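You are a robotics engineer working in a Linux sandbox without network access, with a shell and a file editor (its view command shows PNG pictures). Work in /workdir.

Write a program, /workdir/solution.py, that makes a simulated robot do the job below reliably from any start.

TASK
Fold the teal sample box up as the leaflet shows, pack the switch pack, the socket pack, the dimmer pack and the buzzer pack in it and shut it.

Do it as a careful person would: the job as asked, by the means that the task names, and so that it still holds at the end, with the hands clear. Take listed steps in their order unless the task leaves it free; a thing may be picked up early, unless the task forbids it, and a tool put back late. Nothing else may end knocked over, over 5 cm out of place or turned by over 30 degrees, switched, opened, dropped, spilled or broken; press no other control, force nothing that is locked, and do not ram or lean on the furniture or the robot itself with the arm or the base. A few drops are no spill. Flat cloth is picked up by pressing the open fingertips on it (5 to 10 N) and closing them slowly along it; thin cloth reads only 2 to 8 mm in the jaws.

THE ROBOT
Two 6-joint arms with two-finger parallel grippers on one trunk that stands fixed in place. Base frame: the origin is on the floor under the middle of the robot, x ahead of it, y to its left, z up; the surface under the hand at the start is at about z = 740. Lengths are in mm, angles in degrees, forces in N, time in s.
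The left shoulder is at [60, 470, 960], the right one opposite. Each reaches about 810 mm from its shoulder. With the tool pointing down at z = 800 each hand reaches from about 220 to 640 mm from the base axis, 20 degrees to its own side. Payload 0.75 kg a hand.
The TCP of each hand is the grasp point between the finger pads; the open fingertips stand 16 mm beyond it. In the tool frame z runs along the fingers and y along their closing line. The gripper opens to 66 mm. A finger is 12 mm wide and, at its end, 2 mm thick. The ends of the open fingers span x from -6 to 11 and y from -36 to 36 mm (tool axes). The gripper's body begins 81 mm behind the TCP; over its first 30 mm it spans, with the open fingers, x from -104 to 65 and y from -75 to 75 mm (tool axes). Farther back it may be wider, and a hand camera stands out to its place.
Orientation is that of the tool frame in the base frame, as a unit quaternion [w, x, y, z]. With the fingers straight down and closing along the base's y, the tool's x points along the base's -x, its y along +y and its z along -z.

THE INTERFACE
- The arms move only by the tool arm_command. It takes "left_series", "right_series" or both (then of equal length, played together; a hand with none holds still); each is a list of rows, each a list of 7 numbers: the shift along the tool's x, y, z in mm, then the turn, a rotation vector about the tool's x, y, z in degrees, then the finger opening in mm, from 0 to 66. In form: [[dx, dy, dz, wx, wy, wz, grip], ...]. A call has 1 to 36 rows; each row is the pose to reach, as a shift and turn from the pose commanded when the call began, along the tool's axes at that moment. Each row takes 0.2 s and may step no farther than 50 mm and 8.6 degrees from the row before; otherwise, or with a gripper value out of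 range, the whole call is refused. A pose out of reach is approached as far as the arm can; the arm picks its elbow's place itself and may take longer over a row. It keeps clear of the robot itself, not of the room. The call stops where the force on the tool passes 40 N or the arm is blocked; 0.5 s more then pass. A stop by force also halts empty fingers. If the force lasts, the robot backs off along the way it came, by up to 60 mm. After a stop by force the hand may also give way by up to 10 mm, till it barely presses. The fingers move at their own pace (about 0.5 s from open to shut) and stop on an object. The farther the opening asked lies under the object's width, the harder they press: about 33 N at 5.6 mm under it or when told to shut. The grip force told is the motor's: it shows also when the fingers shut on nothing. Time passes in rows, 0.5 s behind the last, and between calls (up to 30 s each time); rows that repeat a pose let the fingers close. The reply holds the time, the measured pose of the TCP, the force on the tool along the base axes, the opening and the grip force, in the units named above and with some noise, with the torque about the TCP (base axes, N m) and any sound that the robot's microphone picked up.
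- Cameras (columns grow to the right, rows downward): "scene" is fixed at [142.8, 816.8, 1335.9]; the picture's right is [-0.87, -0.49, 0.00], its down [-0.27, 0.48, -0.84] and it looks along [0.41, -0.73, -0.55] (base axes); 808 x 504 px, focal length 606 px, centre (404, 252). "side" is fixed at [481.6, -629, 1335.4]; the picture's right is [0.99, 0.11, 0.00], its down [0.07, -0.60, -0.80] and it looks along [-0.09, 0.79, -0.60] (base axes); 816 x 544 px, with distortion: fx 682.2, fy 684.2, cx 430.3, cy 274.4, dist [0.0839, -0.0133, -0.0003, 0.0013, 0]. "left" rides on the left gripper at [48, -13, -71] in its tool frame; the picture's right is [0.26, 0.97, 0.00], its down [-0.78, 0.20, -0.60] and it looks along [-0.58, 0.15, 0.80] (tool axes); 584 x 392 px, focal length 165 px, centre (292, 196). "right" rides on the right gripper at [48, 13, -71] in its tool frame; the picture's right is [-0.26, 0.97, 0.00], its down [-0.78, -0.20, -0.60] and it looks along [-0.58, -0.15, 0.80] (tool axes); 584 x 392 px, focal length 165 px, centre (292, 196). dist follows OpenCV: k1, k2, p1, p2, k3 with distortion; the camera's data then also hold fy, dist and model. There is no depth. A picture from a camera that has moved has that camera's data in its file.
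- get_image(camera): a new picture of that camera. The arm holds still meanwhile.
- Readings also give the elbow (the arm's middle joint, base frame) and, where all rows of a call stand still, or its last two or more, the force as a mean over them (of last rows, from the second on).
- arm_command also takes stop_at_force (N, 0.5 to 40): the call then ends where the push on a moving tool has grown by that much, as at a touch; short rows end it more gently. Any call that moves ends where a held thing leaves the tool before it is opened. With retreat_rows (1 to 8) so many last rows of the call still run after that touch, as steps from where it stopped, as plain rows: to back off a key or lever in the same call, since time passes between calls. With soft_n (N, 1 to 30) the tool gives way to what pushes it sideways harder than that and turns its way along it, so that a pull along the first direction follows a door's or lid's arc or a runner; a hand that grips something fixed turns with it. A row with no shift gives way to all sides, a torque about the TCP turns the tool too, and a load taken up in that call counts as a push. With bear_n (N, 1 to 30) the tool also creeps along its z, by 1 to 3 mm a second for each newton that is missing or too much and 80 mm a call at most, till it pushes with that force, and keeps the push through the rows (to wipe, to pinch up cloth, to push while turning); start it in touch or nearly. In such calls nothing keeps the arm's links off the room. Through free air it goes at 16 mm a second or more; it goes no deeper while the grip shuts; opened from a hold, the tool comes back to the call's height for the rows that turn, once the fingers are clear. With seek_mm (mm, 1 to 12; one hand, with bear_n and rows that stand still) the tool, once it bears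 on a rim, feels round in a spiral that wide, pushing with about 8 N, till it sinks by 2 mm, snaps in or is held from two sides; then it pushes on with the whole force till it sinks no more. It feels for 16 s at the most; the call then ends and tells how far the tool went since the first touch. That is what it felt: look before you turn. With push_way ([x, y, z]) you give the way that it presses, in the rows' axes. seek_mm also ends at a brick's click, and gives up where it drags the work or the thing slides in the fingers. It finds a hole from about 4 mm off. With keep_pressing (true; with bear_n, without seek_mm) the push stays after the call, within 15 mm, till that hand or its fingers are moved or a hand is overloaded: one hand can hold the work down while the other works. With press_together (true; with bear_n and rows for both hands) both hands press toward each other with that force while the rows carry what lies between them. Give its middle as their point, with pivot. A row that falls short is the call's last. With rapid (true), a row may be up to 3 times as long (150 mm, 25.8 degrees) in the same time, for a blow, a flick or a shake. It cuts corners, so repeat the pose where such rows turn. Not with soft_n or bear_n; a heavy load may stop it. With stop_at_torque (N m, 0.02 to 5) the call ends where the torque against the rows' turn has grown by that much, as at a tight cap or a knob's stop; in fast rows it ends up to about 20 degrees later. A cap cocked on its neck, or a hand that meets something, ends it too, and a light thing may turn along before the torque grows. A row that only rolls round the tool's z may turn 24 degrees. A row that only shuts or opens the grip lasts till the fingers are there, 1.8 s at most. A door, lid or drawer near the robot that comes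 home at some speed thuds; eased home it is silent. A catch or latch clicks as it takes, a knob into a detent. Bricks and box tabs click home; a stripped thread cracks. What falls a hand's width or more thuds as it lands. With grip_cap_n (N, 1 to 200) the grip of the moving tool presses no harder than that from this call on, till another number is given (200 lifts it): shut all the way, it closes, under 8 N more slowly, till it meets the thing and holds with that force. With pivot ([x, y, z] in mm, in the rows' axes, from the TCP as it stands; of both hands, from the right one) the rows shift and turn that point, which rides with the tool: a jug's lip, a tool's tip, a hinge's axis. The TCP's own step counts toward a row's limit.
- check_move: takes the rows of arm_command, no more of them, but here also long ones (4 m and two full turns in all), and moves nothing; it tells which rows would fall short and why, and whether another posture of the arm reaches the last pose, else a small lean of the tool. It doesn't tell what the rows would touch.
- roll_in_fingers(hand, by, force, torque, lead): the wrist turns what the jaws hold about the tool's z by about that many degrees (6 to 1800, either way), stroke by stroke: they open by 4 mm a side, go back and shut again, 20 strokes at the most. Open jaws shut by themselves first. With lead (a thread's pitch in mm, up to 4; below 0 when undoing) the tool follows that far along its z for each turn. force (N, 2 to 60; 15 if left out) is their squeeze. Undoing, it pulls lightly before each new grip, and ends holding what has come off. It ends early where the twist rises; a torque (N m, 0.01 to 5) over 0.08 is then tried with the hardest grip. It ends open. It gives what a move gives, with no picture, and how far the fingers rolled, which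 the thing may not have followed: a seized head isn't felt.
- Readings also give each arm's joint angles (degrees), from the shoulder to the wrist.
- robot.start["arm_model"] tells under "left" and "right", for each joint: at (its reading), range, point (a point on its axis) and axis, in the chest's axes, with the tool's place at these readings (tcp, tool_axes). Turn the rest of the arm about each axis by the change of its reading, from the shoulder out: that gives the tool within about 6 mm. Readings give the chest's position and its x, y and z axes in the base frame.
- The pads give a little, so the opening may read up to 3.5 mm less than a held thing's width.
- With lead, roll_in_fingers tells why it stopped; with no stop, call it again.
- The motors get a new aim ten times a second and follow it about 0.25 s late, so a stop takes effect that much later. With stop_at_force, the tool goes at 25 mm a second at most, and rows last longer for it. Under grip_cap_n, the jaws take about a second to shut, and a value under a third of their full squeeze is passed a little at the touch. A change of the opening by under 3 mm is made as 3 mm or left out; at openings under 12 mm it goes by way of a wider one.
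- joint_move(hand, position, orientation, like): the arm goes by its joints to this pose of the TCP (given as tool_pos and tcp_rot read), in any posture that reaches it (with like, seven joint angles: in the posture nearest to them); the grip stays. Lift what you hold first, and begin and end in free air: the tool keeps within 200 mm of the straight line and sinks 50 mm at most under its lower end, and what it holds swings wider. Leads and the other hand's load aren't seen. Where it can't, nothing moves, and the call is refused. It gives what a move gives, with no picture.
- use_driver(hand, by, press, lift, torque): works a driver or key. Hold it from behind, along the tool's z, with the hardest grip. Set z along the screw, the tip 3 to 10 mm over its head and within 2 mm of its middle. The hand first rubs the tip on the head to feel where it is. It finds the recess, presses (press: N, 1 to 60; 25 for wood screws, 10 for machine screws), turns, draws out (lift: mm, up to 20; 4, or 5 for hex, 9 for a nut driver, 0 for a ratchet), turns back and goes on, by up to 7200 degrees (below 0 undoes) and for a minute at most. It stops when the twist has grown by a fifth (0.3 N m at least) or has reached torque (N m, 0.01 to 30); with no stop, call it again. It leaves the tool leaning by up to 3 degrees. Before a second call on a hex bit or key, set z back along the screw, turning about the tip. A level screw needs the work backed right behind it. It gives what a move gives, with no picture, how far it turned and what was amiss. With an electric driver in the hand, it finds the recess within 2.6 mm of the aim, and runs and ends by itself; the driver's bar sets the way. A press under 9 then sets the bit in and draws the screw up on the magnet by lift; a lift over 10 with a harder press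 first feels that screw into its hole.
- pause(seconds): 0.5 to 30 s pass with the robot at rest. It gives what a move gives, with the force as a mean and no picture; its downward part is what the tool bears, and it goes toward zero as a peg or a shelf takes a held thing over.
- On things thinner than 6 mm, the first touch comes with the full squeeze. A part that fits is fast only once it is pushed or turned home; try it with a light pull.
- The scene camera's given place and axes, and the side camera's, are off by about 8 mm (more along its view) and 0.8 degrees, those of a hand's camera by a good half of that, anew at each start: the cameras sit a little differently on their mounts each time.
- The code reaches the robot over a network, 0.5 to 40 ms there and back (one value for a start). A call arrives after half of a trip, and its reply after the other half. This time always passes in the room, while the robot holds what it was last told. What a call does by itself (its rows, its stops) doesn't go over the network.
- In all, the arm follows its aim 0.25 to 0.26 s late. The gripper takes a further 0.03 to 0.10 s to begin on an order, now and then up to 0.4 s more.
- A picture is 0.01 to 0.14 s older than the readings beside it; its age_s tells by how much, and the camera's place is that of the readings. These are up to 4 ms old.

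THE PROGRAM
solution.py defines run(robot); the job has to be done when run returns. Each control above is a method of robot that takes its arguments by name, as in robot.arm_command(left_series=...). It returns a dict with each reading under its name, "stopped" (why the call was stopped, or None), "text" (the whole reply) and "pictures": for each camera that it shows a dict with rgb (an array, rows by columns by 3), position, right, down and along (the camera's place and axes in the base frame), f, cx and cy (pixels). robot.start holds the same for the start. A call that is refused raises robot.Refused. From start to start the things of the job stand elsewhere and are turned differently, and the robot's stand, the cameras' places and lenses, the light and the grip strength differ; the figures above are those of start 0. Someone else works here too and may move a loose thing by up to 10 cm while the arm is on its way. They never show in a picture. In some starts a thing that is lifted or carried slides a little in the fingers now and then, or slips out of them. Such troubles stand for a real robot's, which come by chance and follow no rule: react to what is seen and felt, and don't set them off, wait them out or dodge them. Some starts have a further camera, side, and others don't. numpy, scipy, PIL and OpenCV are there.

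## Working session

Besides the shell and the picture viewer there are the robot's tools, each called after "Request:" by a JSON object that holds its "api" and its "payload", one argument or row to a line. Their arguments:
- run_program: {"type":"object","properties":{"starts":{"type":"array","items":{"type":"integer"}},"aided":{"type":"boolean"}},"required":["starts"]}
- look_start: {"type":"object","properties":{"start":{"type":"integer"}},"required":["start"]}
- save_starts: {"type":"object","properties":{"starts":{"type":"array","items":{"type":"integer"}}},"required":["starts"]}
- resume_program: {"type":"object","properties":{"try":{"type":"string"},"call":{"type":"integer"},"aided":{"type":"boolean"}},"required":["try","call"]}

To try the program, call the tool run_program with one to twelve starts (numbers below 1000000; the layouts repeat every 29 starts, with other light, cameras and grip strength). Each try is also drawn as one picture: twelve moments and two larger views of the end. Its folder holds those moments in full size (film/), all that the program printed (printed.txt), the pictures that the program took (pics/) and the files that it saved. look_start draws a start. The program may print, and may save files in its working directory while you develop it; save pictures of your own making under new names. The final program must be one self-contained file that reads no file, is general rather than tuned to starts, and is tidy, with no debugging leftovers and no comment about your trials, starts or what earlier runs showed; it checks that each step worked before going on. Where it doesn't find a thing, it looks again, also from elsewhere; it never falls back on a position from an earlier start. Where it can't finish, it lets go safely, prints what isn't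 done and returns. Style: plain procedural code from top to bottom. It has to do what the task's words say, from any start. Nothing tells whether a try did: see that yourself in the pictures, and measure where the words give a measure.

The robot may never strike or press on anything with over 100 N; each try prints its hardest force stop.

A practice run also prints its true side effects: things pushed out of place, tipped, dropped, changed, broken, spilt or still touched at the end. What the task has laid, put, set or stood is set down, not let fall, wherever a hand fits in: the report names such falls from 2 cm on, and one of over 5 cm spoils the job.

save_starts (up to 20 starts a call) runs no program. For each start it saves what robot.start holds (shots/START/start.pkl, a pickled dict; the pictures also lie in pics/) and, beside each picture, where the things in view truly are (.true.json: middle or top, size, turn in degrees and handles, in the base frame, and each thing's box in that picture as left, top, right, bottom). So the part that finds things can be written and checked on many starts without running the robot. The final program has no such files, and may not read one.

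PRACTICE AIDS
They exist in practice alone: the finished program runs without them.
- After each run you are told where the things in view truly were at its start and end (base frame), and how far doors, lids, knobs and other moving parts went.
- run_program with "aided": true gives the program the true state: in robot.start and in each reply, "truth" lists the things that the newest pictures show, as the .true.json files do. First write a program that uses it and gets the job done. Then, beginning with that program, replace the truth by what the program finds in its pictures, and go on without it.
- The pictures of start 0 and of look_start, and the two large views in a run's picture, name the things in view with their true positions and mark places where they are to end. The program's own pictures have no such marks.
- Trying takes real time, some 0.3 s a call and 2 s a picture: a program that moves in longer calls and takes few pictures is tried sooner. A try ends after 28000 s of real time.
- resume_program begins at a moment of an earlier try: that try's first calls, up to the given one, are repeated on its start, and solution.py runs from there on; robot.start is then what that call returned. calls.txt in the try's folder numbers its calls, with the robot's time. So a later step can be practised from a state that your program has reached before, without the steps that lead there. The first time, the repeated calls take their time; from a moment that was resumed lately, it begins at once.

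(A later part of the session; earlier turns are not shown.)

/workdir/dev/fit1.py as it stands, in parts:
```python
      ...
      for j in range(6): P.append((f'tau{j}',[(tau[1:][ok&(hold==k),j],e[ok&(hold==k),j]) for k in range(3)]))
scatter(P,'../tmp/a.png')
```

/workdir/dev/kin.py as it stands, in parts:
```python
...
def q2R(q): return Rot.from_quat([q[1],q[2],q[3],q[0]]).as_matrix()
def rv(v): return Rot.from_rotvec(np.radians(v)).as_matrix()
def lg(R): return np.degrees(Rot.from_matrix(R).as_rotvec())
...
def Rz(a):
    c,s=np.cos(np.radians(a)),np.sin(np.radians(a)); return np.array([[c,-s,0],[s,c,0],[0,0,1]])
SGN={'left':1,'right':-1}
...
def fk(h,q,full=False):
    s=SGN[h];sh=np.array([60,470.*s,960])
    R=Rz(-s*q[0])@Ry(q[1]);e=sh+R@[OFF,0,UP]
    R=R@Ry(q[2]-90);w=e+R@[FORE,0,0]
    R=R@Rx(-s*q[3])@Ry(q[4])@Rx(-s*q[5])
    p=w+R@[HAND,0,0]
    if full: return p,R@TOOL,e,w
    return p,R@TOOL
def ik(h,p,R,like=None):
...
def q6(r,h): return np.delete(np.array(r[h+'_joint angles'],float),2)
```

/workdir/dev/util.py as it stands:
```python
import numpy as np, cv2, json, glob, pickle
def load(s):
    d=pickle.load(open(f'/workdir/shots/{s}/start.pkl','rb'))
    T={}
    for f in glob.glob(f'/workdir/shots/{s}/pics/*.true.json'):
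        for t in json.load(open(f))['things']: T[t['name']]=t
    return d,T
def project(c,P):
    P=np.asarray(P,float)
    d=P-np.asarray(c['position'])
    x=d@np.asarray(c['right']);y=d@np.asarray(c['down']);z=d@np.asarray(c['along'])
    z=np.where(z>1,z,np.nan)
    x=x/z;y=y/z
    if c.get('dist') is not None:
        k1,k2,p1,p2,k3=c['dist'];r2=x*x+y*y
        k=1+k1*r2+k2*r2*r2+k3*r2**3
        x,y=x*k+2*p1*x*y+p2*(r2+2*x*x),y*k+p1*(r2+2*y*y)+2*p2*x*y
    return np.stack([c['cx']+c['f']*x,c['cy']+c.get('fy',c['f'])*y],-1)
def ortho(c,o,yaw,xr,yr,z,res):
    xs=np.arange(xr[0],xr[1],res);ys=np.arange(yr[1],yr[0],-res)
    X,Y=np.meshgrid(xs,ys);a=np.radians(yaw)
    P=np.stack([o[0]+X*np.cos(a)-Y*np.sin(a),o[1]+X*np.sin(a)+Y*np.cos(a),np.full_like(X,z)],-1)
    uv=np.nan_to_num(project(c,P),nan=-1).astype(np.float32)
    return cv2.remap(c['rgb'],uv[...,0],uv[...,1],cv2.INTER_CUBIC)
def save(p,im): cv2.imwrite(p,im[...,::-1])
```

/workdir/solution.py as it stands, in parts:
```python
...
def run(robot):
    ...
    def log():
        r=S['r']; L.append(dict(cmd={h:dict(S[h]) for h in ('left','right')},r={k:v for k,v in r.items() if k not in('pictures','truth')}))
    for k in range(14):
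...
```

View /workdir/tmp/a.png

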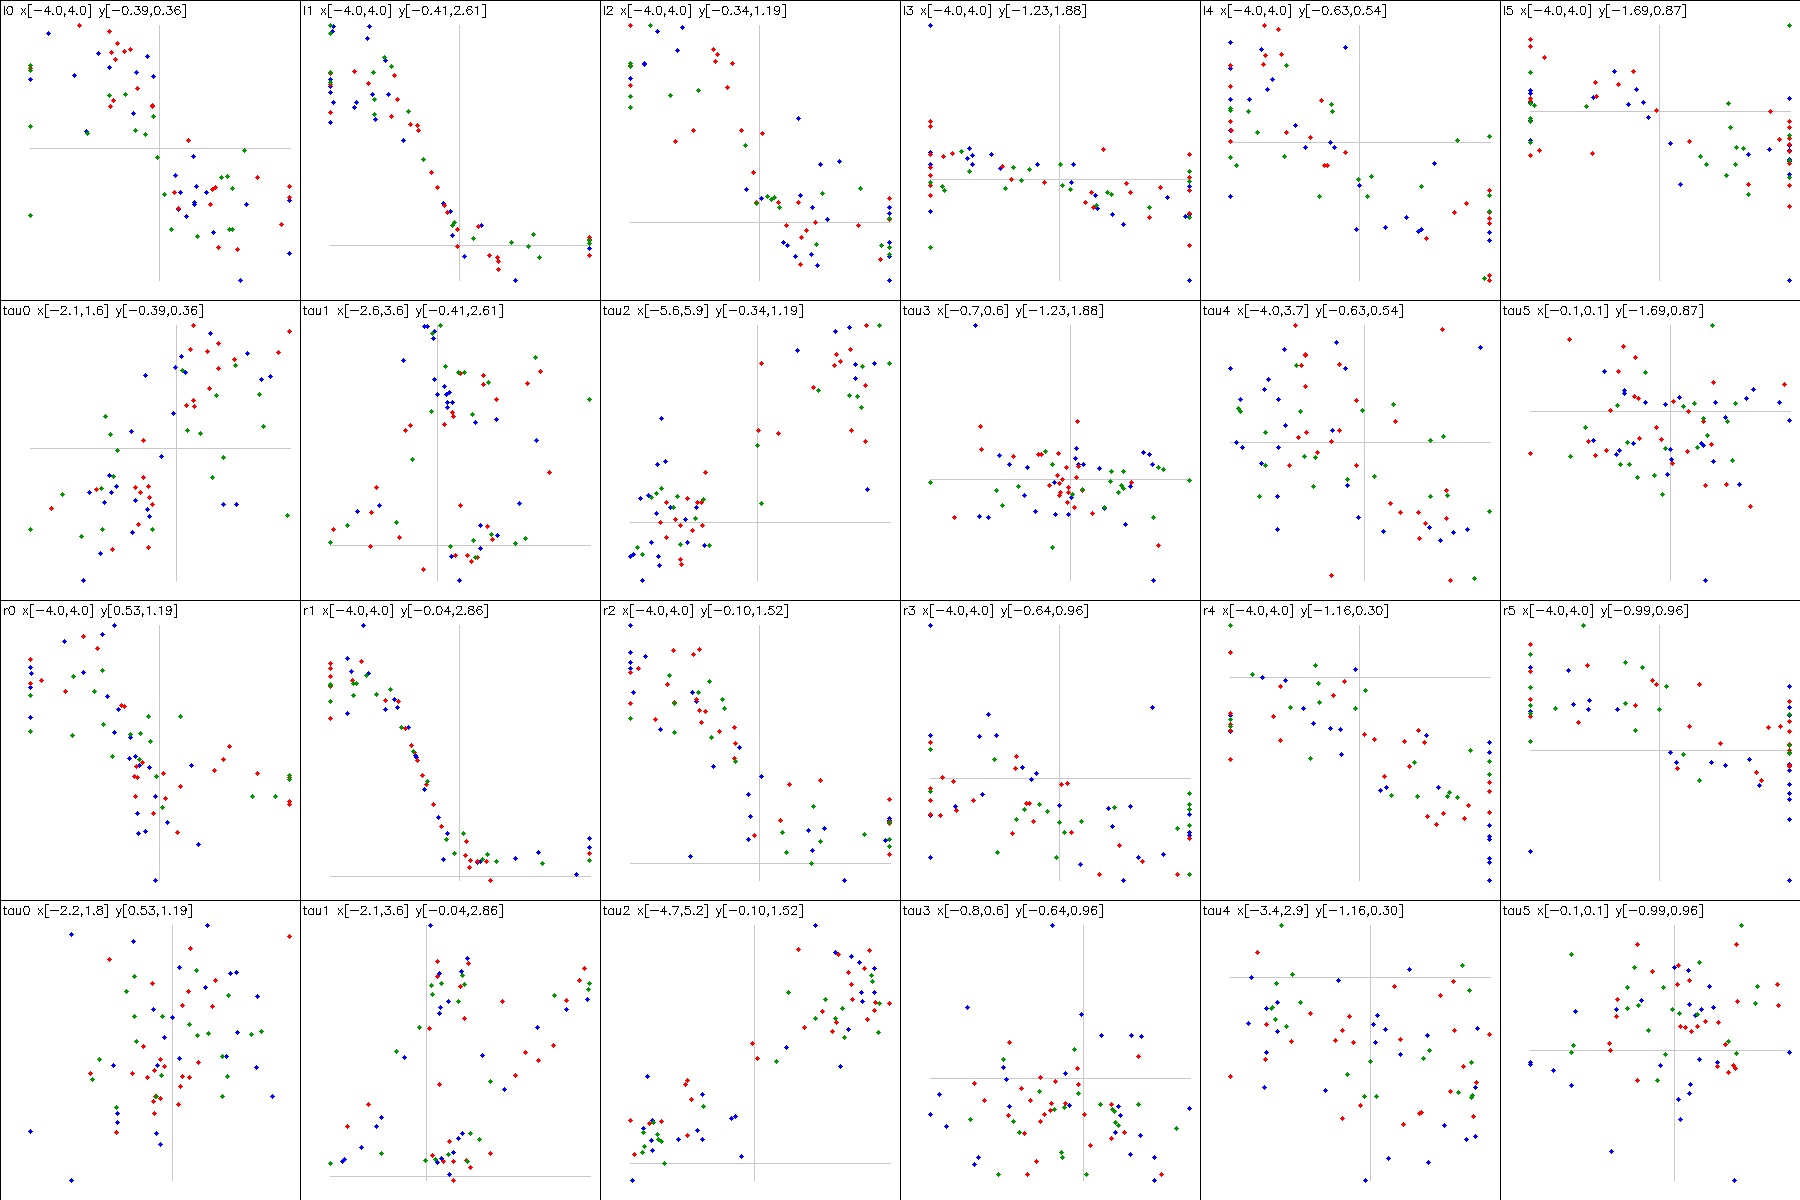

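```bash
cd /workdir/dev; cat > fit2.py <<'EOF'
from kin import *; import pickle; from plot import *; from util import load
from scipy.optimize import least_squares
np.set_printoptions(precision=2,suppress=True,linewidth=160)
for run,s in (('004_start22',22),('004_start6',6)):
  L=pickle.load(open(f'../runs/{run}/log.pkl','rb'));d0,_=load(s)
  for h in SGN:
    p0=np.array(d0[h+'_tool_pos']);R0=q2R(d0[h+'_tcp_rot'])
    qm=np.array([q6(l['r'],h) for l in L])
    def cmds(x):
        A=rv(x[3:6]);out=[]
        for l in L:
            q=ik(h,p0+x[:3]+A@(l['cmd'][h]['p']-p0),A@l['cmd'][h]['R']);out.append(q if q is not None else np.full(6,np.nan))
        return np.array(out)
    def res(x):
        qc=cmds(x);pred=qc[1:]+np.clip(qm[:-1]-qc[1:],x[6:12],x[12:18]);return np.nan_to_num(qm[1:]-pred).ravel()
    x=least_squares(res,np.r_[np.zeros(6),-.3*np.ones(6),.3*np.ones(6)],loss='soft_l1',f_scale=0.1).x
    print(run,h,x[:6],'lo',x[6:12],'hi',x[12:],'med',np.median(np.abs(res(x).reshape(-1,6)),0))
    if s==22 and h=='right':
        qc=cmds(x)
        for i in range(1,32): print(i,(i//5)%3,qc[i]-qm[i-1],qm[i]-qc[i],qm[i,1:3])
EOF
python3 fit2.py
```

```text
004_start22 left [-7.66 -2.48 11.85 -1.44 -0.31 -0.85] lo [-1.16  0.01 -0.05 -0.5  -0.31 -0.31] hi [-0.8   1.98  0.83 -0.1   0.19  0.22] med [0.07 0.11 0.13 0.16 0.14 0.15]
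004_start22 right [-1.16  1.4   6.79  0.61 -0.77  0.53] lo [-0.41  0.15 -0.09 -0.32 -0.49 -0.1 ] hi [-0.15  2.12  0.76 -0.07 -0.02  0.37] med [0.04 0.06 0.1  0.15 0.12 0.17]
1 0 [ 0.24  0.66  0.05  3.13 -0.76 -2.86] [-0.24  0.14 -0.05 -0.43 -0.24  0.66] [ 25.  100.8]
2 0 [-0.13 -0.63  1.84  1.44  0.44 -2.7 ] [-0.17  0.63 -0.14 -0.14 -0.44  0.4 ] [ 25.  102.5]
3 0 [ 0.99  3.6  -7.51 -2.45  6.91  1.96] [-0.39 -0.    0.91 -0.05 -0.71 -0.06] [28.6 95.9]
4 0 [ 0.68 -3.3   4.2   2.36 -3.2  -2.27] [-0.48  2.3  -0.2  -0.46  0.2   0.37] [27.6 99.9]
5 1 [ 12.99 -16.1   15.74 -38.53 -13.19 -93.79] [-0.39  2.2  -0.24 -0.17  0.29  0.69] [ 13.7 115.4]
6 1 [ 3.32 -1.34 -1.5  -0.99  0.31  5.18] [-0.32  1.34  0.6  -0.11 -0.21 -0.08] [ 13.7 114.5]
7 1 [ 2.88  0.37 -2.34 -1.07  1.36  1.32] [-0.38  0.03  0.74 -0.13 -0.36  0.38] [ 14.1 112.9]
8 1 [ 1.   -1.61  0.11 -3.31  1.23  1.04] [-0.5   1.61 -0.11  0.01 -0.23  0.06] [ 14.1 112.9]
9 1 [-1.72 -2.24 -1.57  1.79  3.07 -5.78] [-0.18  1.94  1.07 -0.39 -0.67  0.68] [ 13.8 112.4]
10 2 [ 4.05  5.39 -9.12 27.62 -0.01 43.88] [-0.45  0.11  0.62 -0.62  0.11  0.02] [ 19.3 103.9]
11 2 [-2.93 -0.92 -1.18  0.67  3.23 -3.2 ] [-0.27  1.02  0.48 -0.27 -0.23  0.3 ] [ 19.4 103.2]
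12 2 [ 0.28 -0.36 -2.3  -2.02  0.79  1.26] [-0.28  0.36  0.7   0.12 -0.49 -0.26] [ 19.4 101.6]
13 2 [-1.47 -1.36  2.18  3.61 -1.44 -4.77] [-0.13  1.36 -0.18 -0.31  0.04  0.27] [ 19.4 103.6]
14 2 [ 1.08  0.16 -2.31 -1.34  1.5   6.65] [-0.38  0.44  0.51 -0.26 -0.3   0.25] [ 20.  101.8]
15 0 [ -3.48  -0.51   5.53  -4.9  -17.87  57.48] [-0.22  0.51 -0.03 -0.2  -0.03  0.22] [ 20.  107.3]
16 0 [ 1.05 -2.74  2.29 -2.24 -1.9   5.  ] [-0.65  2.24 -0.09  0.44  0.   -0.6 ] [ 19.5 109.5]
17 0 [ 0.55 -1.95 -5.02 -3.27  6.06  4.05] [-0.35  1.95  1.02 -0.13 -0.86  0.25] [ 19.5 105.5]
18 0 [ 0.48 -3.42 -0.03 -0.07  4.55 -1.24] [-0.48  2.42 -0.17 -0.13 -0.25  0.24] [ 18.5 105.3]
19 0 [ 0.53 -1.3  -0.02 -4.82 -2.46  8.37] [-0.53  1.3   0.12  0.32  0.16 -0.47] [ 18.5 105.4]
20 1 [  4.19  -7.06   4.53  20.46  -5.8  -63.83] [-0.39  2.36 -0.03 -0.16 -0.3   0.23] [ 13.8 109.9]
21 1 [ 0.47 -5.21 -0.47 -3.69  1.81  5.11] [-0.37  2.31  0.57 -0.21 -0.21  0.09] [ 10.9 110. ]
22 1 [ 5.47 -3.26 -1.38 -5.35 -2.6   9.4 ] [-0.47  2.16  0.68  0.25  0.1  -0.2 ] [  9.8 109.3]
23 1 [ 3.17 -1.26 -2.56 -9.07  2.44 10.33] [-0.37  1.26  0.86 -0.03 -0.64  0.27] [  9.8 107.6]
24 1 [-0.72 -1.43 -1.74 -0.86  2.2   1.95] [-0.08  1.43  1.04 -0.24 -0.7  -0.05] [  9.8 106.9]
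25 2 [-1.5   2.62  1.92  4.16  5.39 29.79] [-0.3   0.08  0.08 -0.16 -0.39 -0.09] [ 12.5 108.9]
26 2 [-0.25  0.92 -1.27 -1.11  2.83  0.06] [-0.35  0.18  0.87 -0.19 -0.53  0.24] [ 13.6 108.5]
27 2 [ 1.29 -1.72  1.88 -0.64 -3.47 -0.98] [-0.49  1.62 -0.28 -0.16  0.17  0.28] [ 13.5 110.1]
28 2 [-0.81 -4.8   5.07  4.19 -2.28 -3.9 ] [-0.19  2.1  -0.17 -0.29 -0.02  0.4 ] [ 10.8 115. ]
29 2 [-2.91 -0.1  -0.47  4.38 -1.7  -5.82] [-0.19  0.2   0.37 -0.18 -0.3   0.42] [ 10.9 114.9]
30 0 [  0.43  10.72 -18.01   5.44  12.72   7.46] [-0.33  0.38  0.91 -0.24 -0.72 -0.16] [22.  97.8]
31 0 [ 0.86 -0.34 -1.76  1.61  2.24  3.08] [-0.36  0.44  0.76 -0.31 -0.44 -0.28] [22.1 96.8]
004_start6 left [-1.02  0.03  8.66 -0.99 -0.63 -0.13] lo [-0.29  0.25 -0.17 -0.43 -0.47 -0.12] hi [0.08 2.18 0.83 0.02 0.17 0.42] med [0.1  0.11 0.11 0.16 0.15 0.15]
004_start6 right [ 3.7  -4.61  5.61  0.72 -0.36 -0.8 ] lo [ 0.67 -0.3  -0.39 -0.65 -0.32 -0.03] hi [ 1.04  1.78  0.58 -0.26  0.17  0.36] med [0.1  0.1  0.19 0.11 0.13 0.17]
```

```bash
cd /workdir/dev; cat > maps.py <<'EOF'
from util import *
ims=[]
for s in range(29):
    d,T=load(s)
    A=[ortho(d['pictures'][c],(0,0),-90,(-700,500),(50,950),740,3.2) for c in ('scene','side')]
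    g=[a.astype(int).max(2) for a in A]
    im=np.where((g[0]>=g[1])[...,None],A[0],A[1]).copy()
    im=np.clip(im*1.3,0,255).astype(np.uint8)
    f=lambda x,y:(int((700-y)/3.2),int((950-x)/3.2))
    for y in (470,-470): cv2.circle(im,f(60,y),int(600/3.2),(255,255,0),1)
    cv2.line(im,f(200,600),f(200,-600),(255,0,0),1)
    cv2.putText(im,str(s),(5,20),0,0.7,(255,255,0),2)
    ims.append(im)
    for n in ('leaflet','marker pen'):
        if n in T: print(s,T[n])
ims.append(ims[0]*0)
save('../tmp/a.png',np.vstack([np.hstack(ims[i*5:i*5+5]) for i in range(6)]))
EOF
python3 maps.py | head -8
```

```text
13 {'name': 'leaflet', 'centre': [504.0, 434.0, 873.0], 'size': [420.0, 193.0, 265.0], 'yaw': -61.0, 'tilt': 0, 'foot_top_z': [740.0, 1005.0], 'box': [261, 125, 534, 307]}
25 {'name': 'leaflet', 'centre': [531.0, 371.0, 873.0], 'size': [420.0, 193.0, 265.0], 'yaw': -40.0, 'tilt': 0, 'foot_top_z': [740.0, 1005.0], 'box': [253, 125, 584, 392]}
28 {'name': 'leaflet', 'centre': [454.0, 534.0, 873.0], 'size': [420.0, 193.0, 265.0], 'yaw': -53.0, 'tilt': 0, 'foot_top_z': [740.0, 1005.0], 'box': [249, 53, 584, 279]}
28 {'name': 'marker pen', 'centre': [706.0, 352.0, 749.0], 'size': [135.0, 20.0, 18.0], 'yaw': 39.0, 'tilt': 0, 'foot_top_z': [740.0, 758.0], 'box': [237, 185, 259, 222]}
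```

View /workdir/tmp/a.png

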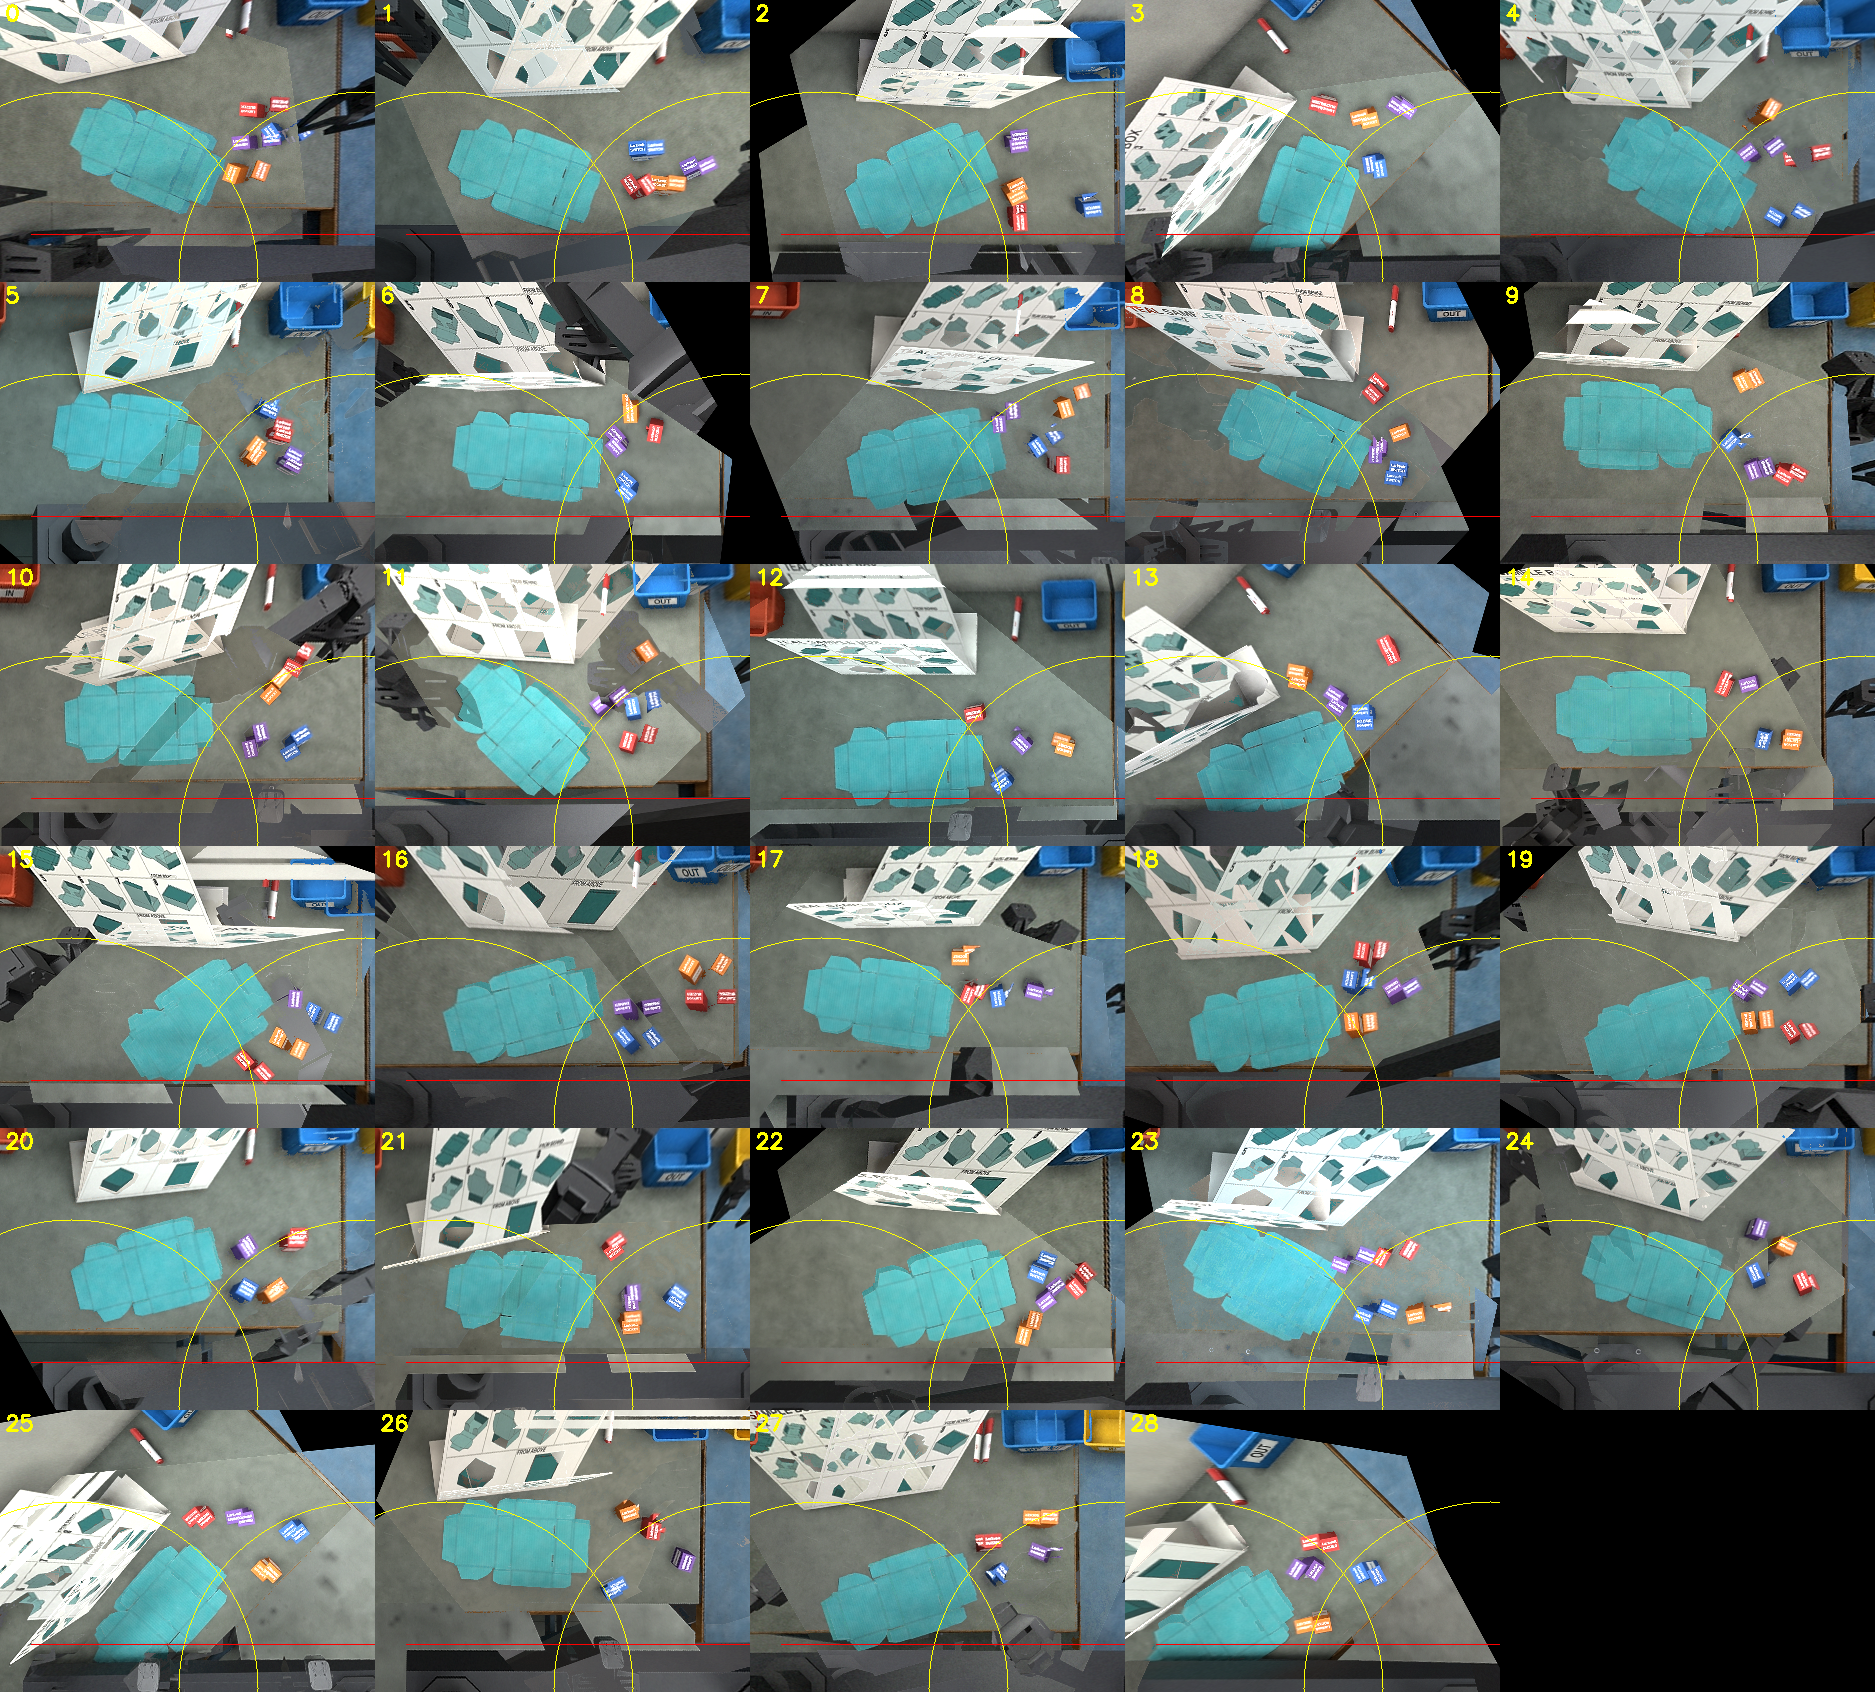

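```bash
cd /workdir; cat > dev/mot.py <<'EOF'
import time, pickle
S={'log':[]}
HANDS=('left','right')
ELO=np.array([-.18,.1,-.1,-.17,-.27,-.22]);EHI=np.array([.18,2.1,.8,.17,.27,.22])
DOWN=np.diag([-1.,1,-1]);EZ=np.array([0,0,1.])
def unit(v):
    v=np.asarray(v,float);return v/np.linalg.norm(v)
def frame(z,y):
    z=unit(z);y=unit(np.asarray(y,float)-z*np.dot(y,z));return np.column_stack([np.cross(y,z),y,z])
def qread(r,h):
    q=q6(r,h);q2=ik(h,np.array(r[h+'_tool_pos'],float),q2R(r[h+'_tcp_rot']),q)
    return q
def init(robot):
    S['robot']=robot;r=robot.start;S['r']=r
    for h in HANDS:
        q=q6(r,h);S[h]=dict(qc=q-(ELO+EHI)/2,q=q,qd=q.copy(),g=r[h+'_width'])
def pose(h): return fk(h,S[h]['qd'])
def meas(h): return np.array(S['r'][h+'_tool_pos'],float),q2R(S['r'][h+'_tcp_rot'])
def path(h,wps,step,astep):
    p,R=pose(h);out=[]
    for p1,R1,g1 in wps:
        p1=np.array(p1,float);w=lg(R.T@R1)
        n=max(1,int(np.ceil(max(np.linalg.norm(p1-p)/step,np.linalg.norm(w)/astep)-1e-6)))
        out+=[(p+(p1-p)*i/n,R@rv(w*i/n),g1) for i in range(1,n+1)]
        p,R=p1,R1
    return out
def go(step=22,astep=5.5,hold=0,left=None,right=None,free=True,**kw):
    P={h:path(h,w,step,astep) for h,w in (('left',left),('right',right)) if w}
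    n=max(len(v) for v in P.values())+hold
    for h in P: P[h]+=[P[h][-1]]*(n-len(P[h]))
    for k in range(0,n,36):
        a={};end={}
        for h in P:
            c=S[h];p0,R0=fk(h,c['qc']);q=c['q'].copy();e=np.clip(q-c['qc'],ELO,EHI);rows=[];mv=np.zeros(6)
            for p,R,g in P[h][k:k+36]:
                qd=ik(h,p,R,q)
                if qd is None: raise RuntimeError(f'{h} cannot reach {np.round(p)}')
                e=np.clip(e-25*(qd-q)*(EHI-ELO),ELO,EHI);mv=np.where(np.abs(qd-q)>0.02,qd-q,mv);q=qd
                pc,Rc=fk(h,qd-e);rows.append([float(x) for x in (*(R0.T@(pc-p0)),*lg(R0.T@Rc),g)])
            a[h+'_series']=rows;end[h]=(q,q-e,g,e)
        r=S['robot'].arm_command(**a,**kw);S['r']=r
        for h in P:
            c=S[h];qd,qc,g,e=end[h];q=q6(r,h);moved=np.abs(q-c['q'])>0.25
            if r['stopped']: qd=q.copy();qc=q-(0 if 'measured one' in r['stopped'] else (ELO+EHI)/2)
            elif free:
                at=((e<=ELO+1e-6)|(e>=EHI-1e-6))&moved
                qc=np.where(at,qc+0.6*(q-qd),q-np.clip(q-qc,ELO,EHI))
            c.update(q=q if free or r['stopped'] else qd.copy(),qd=qd,qc=qc,g=g)
        if r['stopped']: print('STOP',r['stopped'][:110]);break
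    return r
def rep(h,tag=''):
    r=S['r'];p,R=pose(h);m,M=meas(h)
    print(tag,h[0],'t',r['time_s'],'pos',m,'err',np.round(m-p,1),'rerr',np.round(lg(M@R.T),1),'F',r[h+'_ft_force'],'w',r[h+'_width'],[ (k,v) for k,v in r.items() if 'sound' in k or 'heard' in k])
def shot(cam):
    r=S['robot'].get_image(camera=cam);c=r['pictures'][cam]
    S['log'].append(dict(cam=cam,pic=c,r={k:v for k,v in S['r'].items() if k not in('pictures','truth')},truth=r.get('truth')))
    S['truth']=r.get('truth')
    return c
SHORT={'left side':'LS','right side':'RS','left front ear':'LF','right front ear':'RF','left back ear':'LB','right back ear':'RB','front wall':'FW','wall top':'WT','inner wall':'IW','back wall':'BW','lid':'LID','left lid wing':'LW','right lid wing':'RW','lid flap':'FL'}
def tr(tag=''):
    T={t['name']:t for t in (S['r'].get('truth') or [])}
    b=T.get('teal sample box')
    print(tag,'TRUE',(b['centre'],b['yaw'],b['tilt']) if b else None,' '.join(f"{s}={T['teal sample box '+n]['now']:.0f}" for n,s in SHORT.items() if 'teal sample box '+n in T and abs(T['teal sample box '+n]['now'])>=0.5))
    return T
def dump(): pickle.dump(S['log'],open('log.pkl','wb'))
EOF
cat > dev/e1.py <<'EOF'
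def run(robot):
    init(robot);T=tr()
    b=T['teal sample box'];B=Rz(b['yaw']);o=np.array([*b['centre'][:2],740.])
    W=lambda x,y,z:o+B@[x,y,z]
    try:
        RL=frame([0,-1,-0.25],[-1,0,0])
        for roll,g in ((0,66),(90,66),(180,0)):
            go(left=[([380,60,900],RL,66)],right=[([380,-75,850],Rz(roll-90)@DOWN,g)]);rep('left');rep('right');shot('left')
        go(left=[([380,160,900],DOWN,0)],right=[([380,-100,900],DOWN,66)]);shot('left');shot('right')
        RL=B@frame([0.2,-0.4,-1],[0,1,0])
        go(left=[(W(0,20,40)-RL[:,2]*16,RL,0)]);rep('left');shot('left')
        for z in (10,4,0,-4,-8): go(left=[(W(0,20,z)-RL[:,2]*16,RL,0)],free=False);rep('left',z)
        shot('left')
        RR=B@frame([0,1,-1],[0,1,0])
        tip=lambda x,y,z,R=RR,g=66:(W(x,y,z)-R@[0,-g/2,16],R,g)
        go(right=[tip(0,-195,80),tip(0,-195,25)]);rep('right');shot('right')
        for z in (10,5,0,-3,-6): go(right=[tip(0,-195,z)],free=False);rep('right',z)
        shot('right');shot('side')
        for y in (-185,-180,-175,-170,-165):
            go(right=[tip(0,y,-2)],free=False);rep('right',y);shot('right');tr()
        for y,z in ((-165,3),(-163,8),(-160,15),(-150,20)):
            go(right=[tip(0,y,z)],free=False);rep('right',y);shot('right');tr()
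        shot('side')
    finally: dump()
EOF
cat > dev/mk.sh <<'EOF'
#!/bin/bash
cd /workdir/dev; cat "$@" > ../solution.py
EOF
chmod +x dev/mk.sh; dev/mk.sh kin.py mot.py e1.py
cat > dev/mont.py <<'EOF'
import sys,glob,os,numpy as np,cv2
run=sorted(glob.glob('/workdir/runs/*'),key=os.path.getmtime)[-1] if sys.argv[1]=='last' else sorted(glob.glob('/workdir/runs/'+sys.argv[1]+'*'))[0]
fs=sorted(f for f in glob.glob(run+'/pics/*.png') if not os.path.basename(f).startswith('000'))
sel=sys.argv[2] if len(sys.argv)>2 else ':'
cols=int(sys.argv[3]) if len(sys.argv)>3 else 3
if len(sys.argv)>4: fs=[f for f in fs if any(c in os.path.basename(f) for c in sys.argv[4].split(','))]
print(len(fs),'pics')
fs=eval('fs['+sel+']') if ':' in sel else [fs[int(i)] for i in sel.split(',')]
w=min(1600//cols,816);h=int(w*0.67);ims=[]
for f in fs:
    im=cv2.imread(f);im=cv2.resize(im,(w,h),interpolation=cv2.INTER_AREA);im=(255*(im/255.)**0.8).astype(np.uint8)
    cv2.putText(im,os.path.basename(f)[:-4],(4,16),0,0.55,(0,255,255),2);ims.append(im)
while len(ims)%cols: ims.append(ims[0]*0)
cv2.imwrite('/workdir/tmp/a.png',np.vstack([np.hstack(ims[i:i+cols]) for i in range(0,len(ims),cols)]))
EOF
```

```text
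(no output)
```

Request:
{"api": "run_program", "payload": {
  "starts": [22],
  "aided": true
}}

```text
start 22: the program ran to its end; ended at 36 s after 45 calls; force stops 0; side effects: kit is still touched; picture: runs/005_start22/film.png
truly, at the start (base frame, mm): teal sample box middle [428.0, 41.0, 741.0], turned 14.0 degrees; switch pack middle [501.0, -218.0, 755.0], turned -112.0 degrees; teal sample box inside top [428.0, 43.0, 743.0], turned 14.0 degrees; socket pack middle [313.0, -176.0, 755.0], turned 165.0 degrees; dimmer pack middle [417.0, -245.0, 755.0], turned -53.0 degrees; buzzer pack middle [458.0, -336.0, 755.0], turned -139.0 degrees; teal sample box left side middle [322.0, 14.0, 741.0], turned to -0.0 degrees (shut 90.0, open 0.0); teal sample box left back ear middle [299.0, 105.0, 741.0], turned to 0.0 degrees (shut 90.0, open 0.0); teal sample box left front ear middle [346.0, -78.0, 741.0], turned to -0.0 degrees (shut 90.0, open 0.0); teal sample box back wall middle [405.0, 133.0, 741.0], turned to -0.0 degrees (shut 90.0, open 0.0); teal sample box front wall middle [452.0, -50.0, 741.0], turned to -0.0 degrees (shut 90.0, open 0.0); teal sample box left lid wing middle [287.0, 197.0, 741.0], turned to 0.0 degrees (shut 90.0, open 0.0); teal sample box wall top middle [459.0, -78.0, 741.0], turned to -0.0 degrees (shut 90.0, open 0.0); teal sample box inner wall middle [466.0, -105.0, 741.0], turned to -0.0 degrees (shut 90.0, open 0.0); teal sample box lid middle [383.0, 219.0, 741.0], turned to -0.0 degrees (shut 90.0, open 0.0); teal sample box right side middle [534.0, 68.0, 741.0], turned to -0.0 degrees (shut 90.0, open 0.0)
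truly, at the end (base frame, mm): teal sample box middle [431.0, 38.0, 741.0], turned 14.0 degrees; switch pack middle [492.0, -196.0, 755.0], turned -125.0 degrees; teal sample box inside top [430.0, 40.0, 743.0], turned 14.0 degrees; socket pack middle [313.0, -176.0, 755.0], turned 165.0 degrees; dimmer pack middle [417.0, -245.0, 755.0], turned -53.0 degrees; buzzer pack middle [458.0, -336.0, 755.0], turned -139.0 degrees; teal sample box wall top middle [461.0, -80.0, 742.0], turned to 0.0 degrees (shut 90.0, open 0.0); teal sample box inner wall middle [468.0, -108.0, 742.0], turned to -0.0 degrees (shut 90.0, open 0.0); teal sample box front wall middle [454.0, -53.0, 742.0], turned to 0.0 degrees (shut 90.0, open 0.0); teal sample box back wall middle [407.0, 130.0, 742.0], turned to 0.0 degrees (shut 90.0, open 0.0); teal sample box left side middle [325.0, 11.0, 742.0], turned to 0.0 degrees (shut 90.0, open 0.0); teal sample box right side middle [536.0, 66.0, 742.0], turned to 0.0 degrees (shut 90.0, open 0.0); teal sample box left front ear middle [349.0, -81.0, 742.0], turned to 0.0 degrees (shut 90.0, open 0.0); teal sample box left back ear middle [302.0, 102.0, 742.0], turned to 0.0 degrees (shut 90.0, open 0.0); teal sample box right front ear middle [560.0, -26.0, 742.0], turned to 0.0 degrees (shut 90.0, open 0.0); teal sample box right back ear middle [513.0, 156.0, 742.0], turned to 0.0 degrees (shut 90.0, open 0.0)
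truly, parts that move: teal sample box left side turns from 90 (shut) to 0 (open) degrees: -0 at the start, -0 to -0 on the way, 0 at the end; teal sample box left back ear turns from 90 (shut) to 0 (open) degrees: 0 at the start, 0 to 0 on the way, 0 at the end; teal sample box left front ear turns from 90 (shut) to 0 (open) degrees: -0 at the start, -0 to -0 on the way, 0 at the end; teal sample box back wall turns from 90 (shut) to 0 (open) degrees: -0 at the start, -0 to -0 on the way, 0 at the end; teal sample box front wall turns from 90 (shut) to 0 (open) degrees: -0 at the start, -0 to -0 on the way, 0 at the end; teal sample box left lid wing turns from 90 (shut) to 0 (open) degrees: 0 at the start, 0 to 0 on the way, 0 at the end; teal sample box wall top turns from 90 (shut) to 0 (open) degrees: -0 at the start, -0 to -0 on the way, 0 at the end; teal sample box inner wall turns from 90 (shut) to 0 (open) degrees: -0 at the start, -0 to -0 on the way, -0 at the end
5.7] w 0.0 []
4 l t 20.9 pos [417.4  63.  759.9] err [-1.5 -2.4  1.3] rerr [-0.1 -0.1 -0.1] F [-11.0, 10.8, 6.4] w 0.0 []
0 l t 21.6 pos [418.6  61.8 759.6] err [-0.3 -3.6  5. ] rerr [-0.5 -0.4 -0.2] F [-7.4, 9.1, 9.3] w 0.0 []
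-4 l t 22.3 pos [419.3  61.1 759.3] err [ 0.4 -4.3  8.7] rerr [-0.5 -0.5 -0.2] F [-12.3, 12.9, 15.2] w 0.0 []
-8 l t 23.1 pos [420.1  60.2 759.2] err [ 1.2 -5.2 12.6] rerr [-0.9 -0.7 -0.3] F [-14.7, 15.2, 19.3] w 0.0 []
 r t 26.0 pos [ 474.6 -135.8  803.4] err [2.3 0.7 3.8] rerr [ 0.2 -0.5  0.2] F [-14.0, -7.0, 4.5] w 65.5 []
10 r t 26.7 pos [ 473.7 -133.9  791.3] err [1.4 2.6 6.7] rerr [ 0.3 -0.6  0.2] F [-1.3, -1.9, 9.6] w 65.0 []
5 r t 27.4 pos [ 475.4 -130.6  791. ] err [ 3.1  5.9 11.4] rerr [ 0.8 -1.   0.4] F [-10.7, -5.2, 12.1] w 64.7 []
0 r t 28.1 pos [ 476.8 -128.5  789.4] err [ 4.5  8.  14.8] rerr [ 1.1 -1.7  0.6] F [-9.7, -3.5, 13.2] w 64.4 []
-3 r t 28.9 pos [ 477.5 -127.7  788.8] err [ 5.2  8.8 17.2] rerr [ 1.3 -1.7  0.6] F [-12.5, -5.2, 16.8] w 64.1 []
-6 r t 29.6 pos [ 478.1 -127.4  788.6] err [ 5.8  9.1 20. ] rerr [ 1.4 -1.6  0.2] F [-12.7, -5.6, 20.6] w 63.8 []
-185 r t 30.3 pos [ 479.4 -125.8  788.4] err [ 9.6  1.  15.8] rerr [ 0.8 -1.5 -1. ] F [-2.8, -5.9, 6.3] w 64.7 []
 TRUE ([430.0, 39.0, 741.0], 14.0, 0) 
-180 r t 31.0 pos [ 480.  -124.   788.1] err [11.4 -2.  15.5] rerr [ 0.8 -1.4 -1.3] F [-10.7, -12.4, 18.1] w 64.7 []
 TRUE ([430.0, 39.0, 741.0], 14.0, 0) 
-175 r t 31.8 pos [ 481.6 -122.2  788. ] err [14.2 -5.1 15.4] rerr [ 0.7 -1.1 -1.8] F [-11.4, -15.8, 19.8] w 64.7 []
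 TRUE ([430.0, 39.0, 741.0], 14.0, 0) 
-170 r t 32.5 pos [ 481.2 -117.9  788. ] err [15.  -5.6 15.4] rerr [ 0.6 -1.4 -1.7] F [-11.7, -16.2, 19.1] w 64.7 []
 TRUE ([430.0, 39.0, 741.0], 14.0, 0) 
-165 r t 33.2 pos [ 480.5 -112.4  787.8] err [15.5 -5.  15.2] rerr [ 0.6 -1.6 -1.5] F [-10.2, -14.2, 18.2] w 64.7 []
 TRUE ([430.0, 39.0, 741.0], 14.0, 0) 
-165 r t 33.9 pos [ 475.8 -110.7  788.8] err [10.8 -3.3 11.2] rerr [ 0.5 -1.3 -1. ] F [13.6, 1.9, 2.2] w 65.5 []
 TRUE ([431.0, 39.0, 741.0], 14.0, 0) 
-163 r t 34.6 pos [ 470.2 -105.4  788.8] err [5.7 0.1 6.2] rerr [ 0.3 -0.9 -0.2] F [12.1, 3.1, -2.1] w 65.5 []
 TRUE ([431.0, 38.0, 741.0], 14.0, 0) 
-160 r t 35.6 pos [ 463.2 -100.3  789.1] err [-0.6  2.3 -0.5] rerr [-0.1  0.1  0.1] F [1.9, 0.4, -6.5] w 65.5 []
 TRUE ([431.0, 38.0, 741.0], 14.0, 0) 
-150 r t 36.3 pos [459.1 -92.1 790.6] err [-2.3  0.8 -4. ] rerr [-0.1 -0.   0.4] F [-1.6, -1.2, -6.1] w 65.5 []
 TRUE ([431.0, 38.0, 741.0], 14.0, 0)
```

```bash
cd /workdir; head -12 runs/005_start22/printed.txt | cut -c1-200; python3 dev/mont.py last 0,1,2,3,4,6,7,8,9 3
```

```text
 TRUE ([428.0, 41.0, 741.0], 14.0, 0) 
 l t 4.8 pos [380.   59.8 898.5] err [ 0.  -0.2 -1.5] rerr [ 0.3 -0.4 -0.2] F [1.9, -2.9, 4.3] w 66.1 []
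 r t 4.8 pos [380.2 -75.4 843.6] err [ 0.2 -0.4 -6.4] rerr [-0.5  0.5  0.3] F [-10.5, -13.9, 2.0] w 66.1 []
 l t 8.7 pos [379.9  61.7 898.5] err [-0.1  1.7 -1.5] rerr [0.1 0.7 0.2] F [1.5, -3.0, -6.9] w 66.1 []
 r t 8.7 pos [377.8 -75.7 845.1] err [-2.2 -0.7 -4.9] rerr [-0.2  0.1 -0.3] F [12.5, 14.5, -3.4] w 66.1 []
 l t 12.6 pos [382.1  59.  902.5] err [ 2.1 -1.   2.5] rerr [-0.  -0.7 -0.2] F [-1.2, 1.9, -6.9] w 66.1 []
 r t 12.6 pos [382.1 -75.  853. ] err [ 2.1 -0.   3. ] rerr [-0.1  0.1 -0.1] F [6.0, 8.4, -4.1] w 0.0 []
 l t 19.3 pos [418.2  66.6 796.5] err [-0.7  1.2  1.9] rerr [ 0.1 -0.1 -0.2] F [-8.8, 10.7, 3.6] w 0.0 []
10 l t 20.2 pos [417.5  63.5 765.6] err [-1.4 -1.9  1. ] rerr [-0.   0.1 -0. ] F [-9.0, 10.2, 5.7] w 0.0 []
4 l t 20.9 pos [417.4  63.  759.9] err [-1.5 -2.4  1.3] rerr [-0.1 -0.1 -0.1] F [-11.0, 10.8, 6.4] w 0.0 []
0 l t 21.6 pos [418.6  61.8 759.6] err [-0.3 -3.6  5. ] rerr [-0.5 -0.4 -0.2] F [-7.4, 9.1, 9.3] w 0.0 []
-4 l t 22.3 pos [419.3  61.1 759.3] err [ 0.4 -4.3  8.7] rerr [-0.5 -0.5 -0.2] F [-12.3, 12.9, 15.2] w 0.0 []
20 pics
```

View /workdir/tmp/a.png

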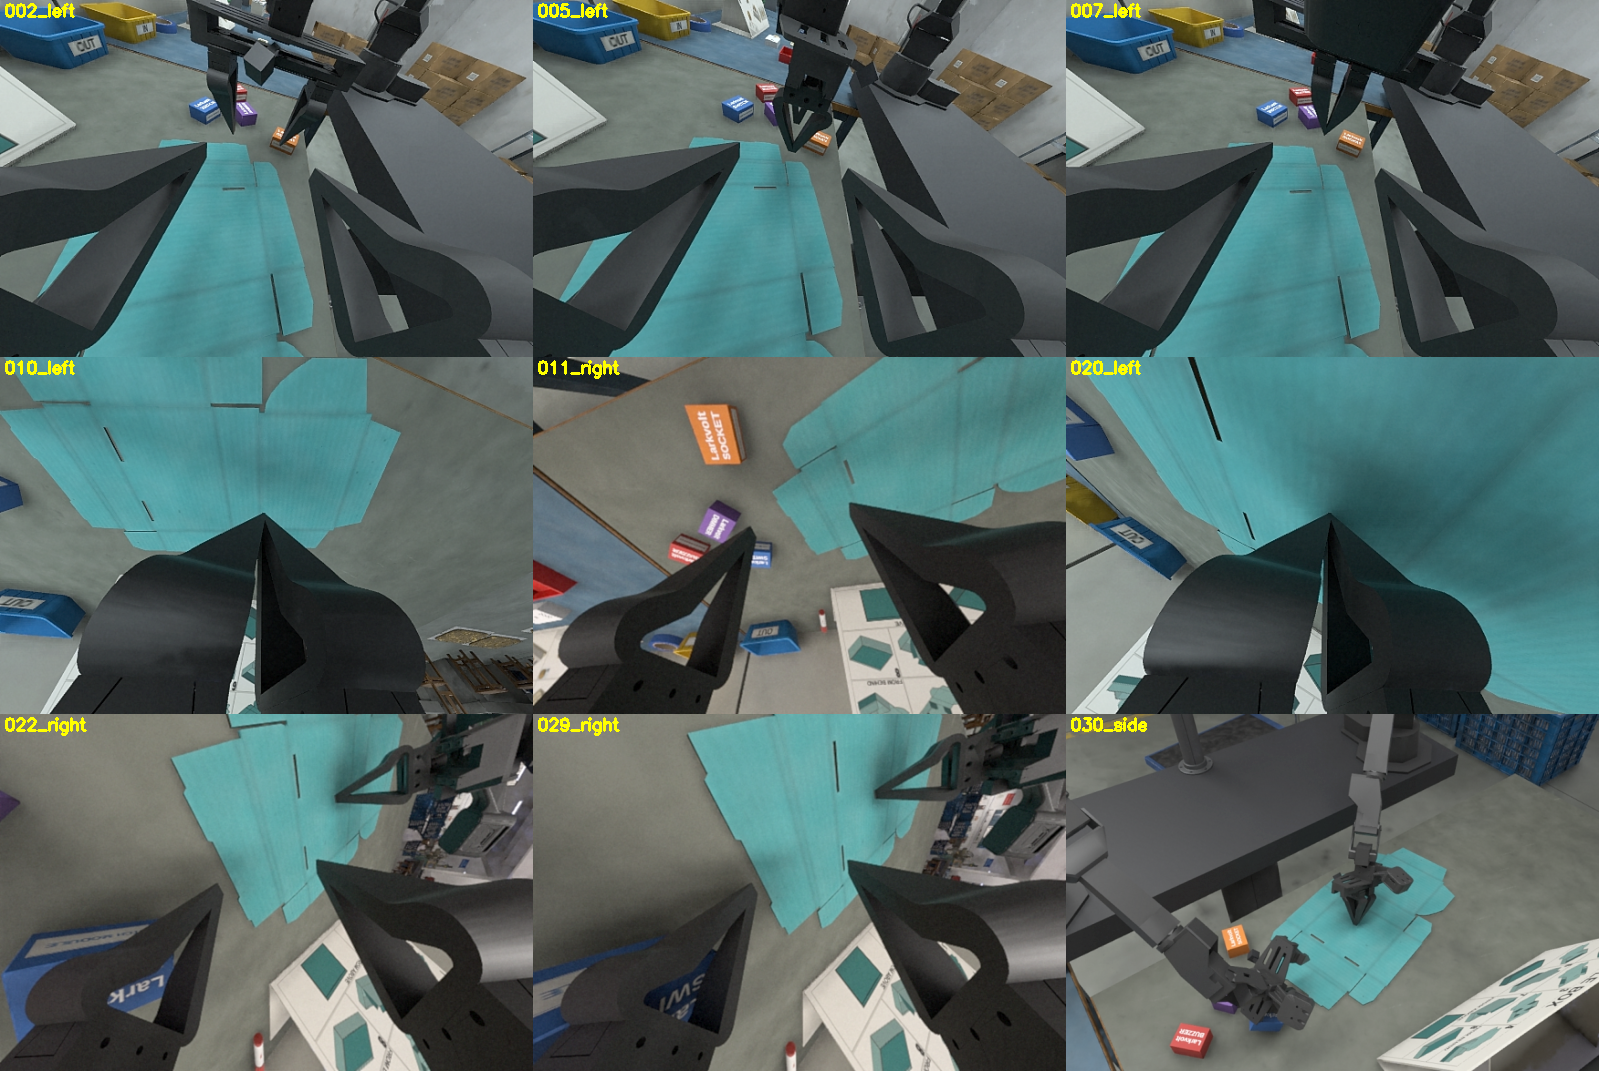

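```bash
cd /workdir; python3 -c "
import cv2,numpy as np
o=[]
for n,(x,y) in (('002',(180,0)),('005',(200,0)),('007',(180,0))):
    im=cv2.imread(f'runs/005_start22/pics/{n}_left.png')[y:y+180,x:x+240];im=(255*(im/255.)**0.55).astype(np.uint8);o.append(cv2.resize(im,None,fx=2.6,fy=2.6,interpolation=cv2.INTER_CUBIC))
cv2.imwrite('tmp/a.png',np.hstack(o))"
cat > dev/e1.py <<'EOF'
def run(robot):
    init(robot);T=tr()
    b=T['teal sample box'];B=Rz(b['yaw']);o=np.array([*b['centre'][:2],740.])
    W=lambda x,y,z:o+B@[x,y,z]
    try:
        RR=B@frame([0.2,0.6,-1],[1,0,0])
        RL=B@frame([0,-1,-1.3],[0,1,0])
        tip=lambda x,y,z,R=RL,g=66:(W(x,y,z)-R@[0,g/2,16],R,g)
        go(left=[tip(0,305,120),tip(0,305,25)],right=[(W(0,30,100)-RR[:,2]*16,RR,0),(W(0,30,30)-RR[:,2]*16,RR,0)])
        for z in (10,-8): go(right=[(W(0,30,z)-RR[:,2]*16,RR,0)],free=False);rep('right',z)
        for z in (10,5,0,-3,-6): go(left=[tip(0,305,z)],free=False);rep('left',z)
        shot('left');shot('side')
        for y in (295,290,285,280):
            go(left=[tip(0,y,-2)],free=False);rep('left',y);shot('left');tr()
        for y,z in ((280,3),(278,8),(275,15),(265,20)):
            go(left=[tip(0,y,z)],free=False);rep('left',y);shot('left');tr()
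        shot('side')
    finally: dump()
EOF
dev/mk.sh kin.py mot.py e1.py
```

```text
(no output)
```

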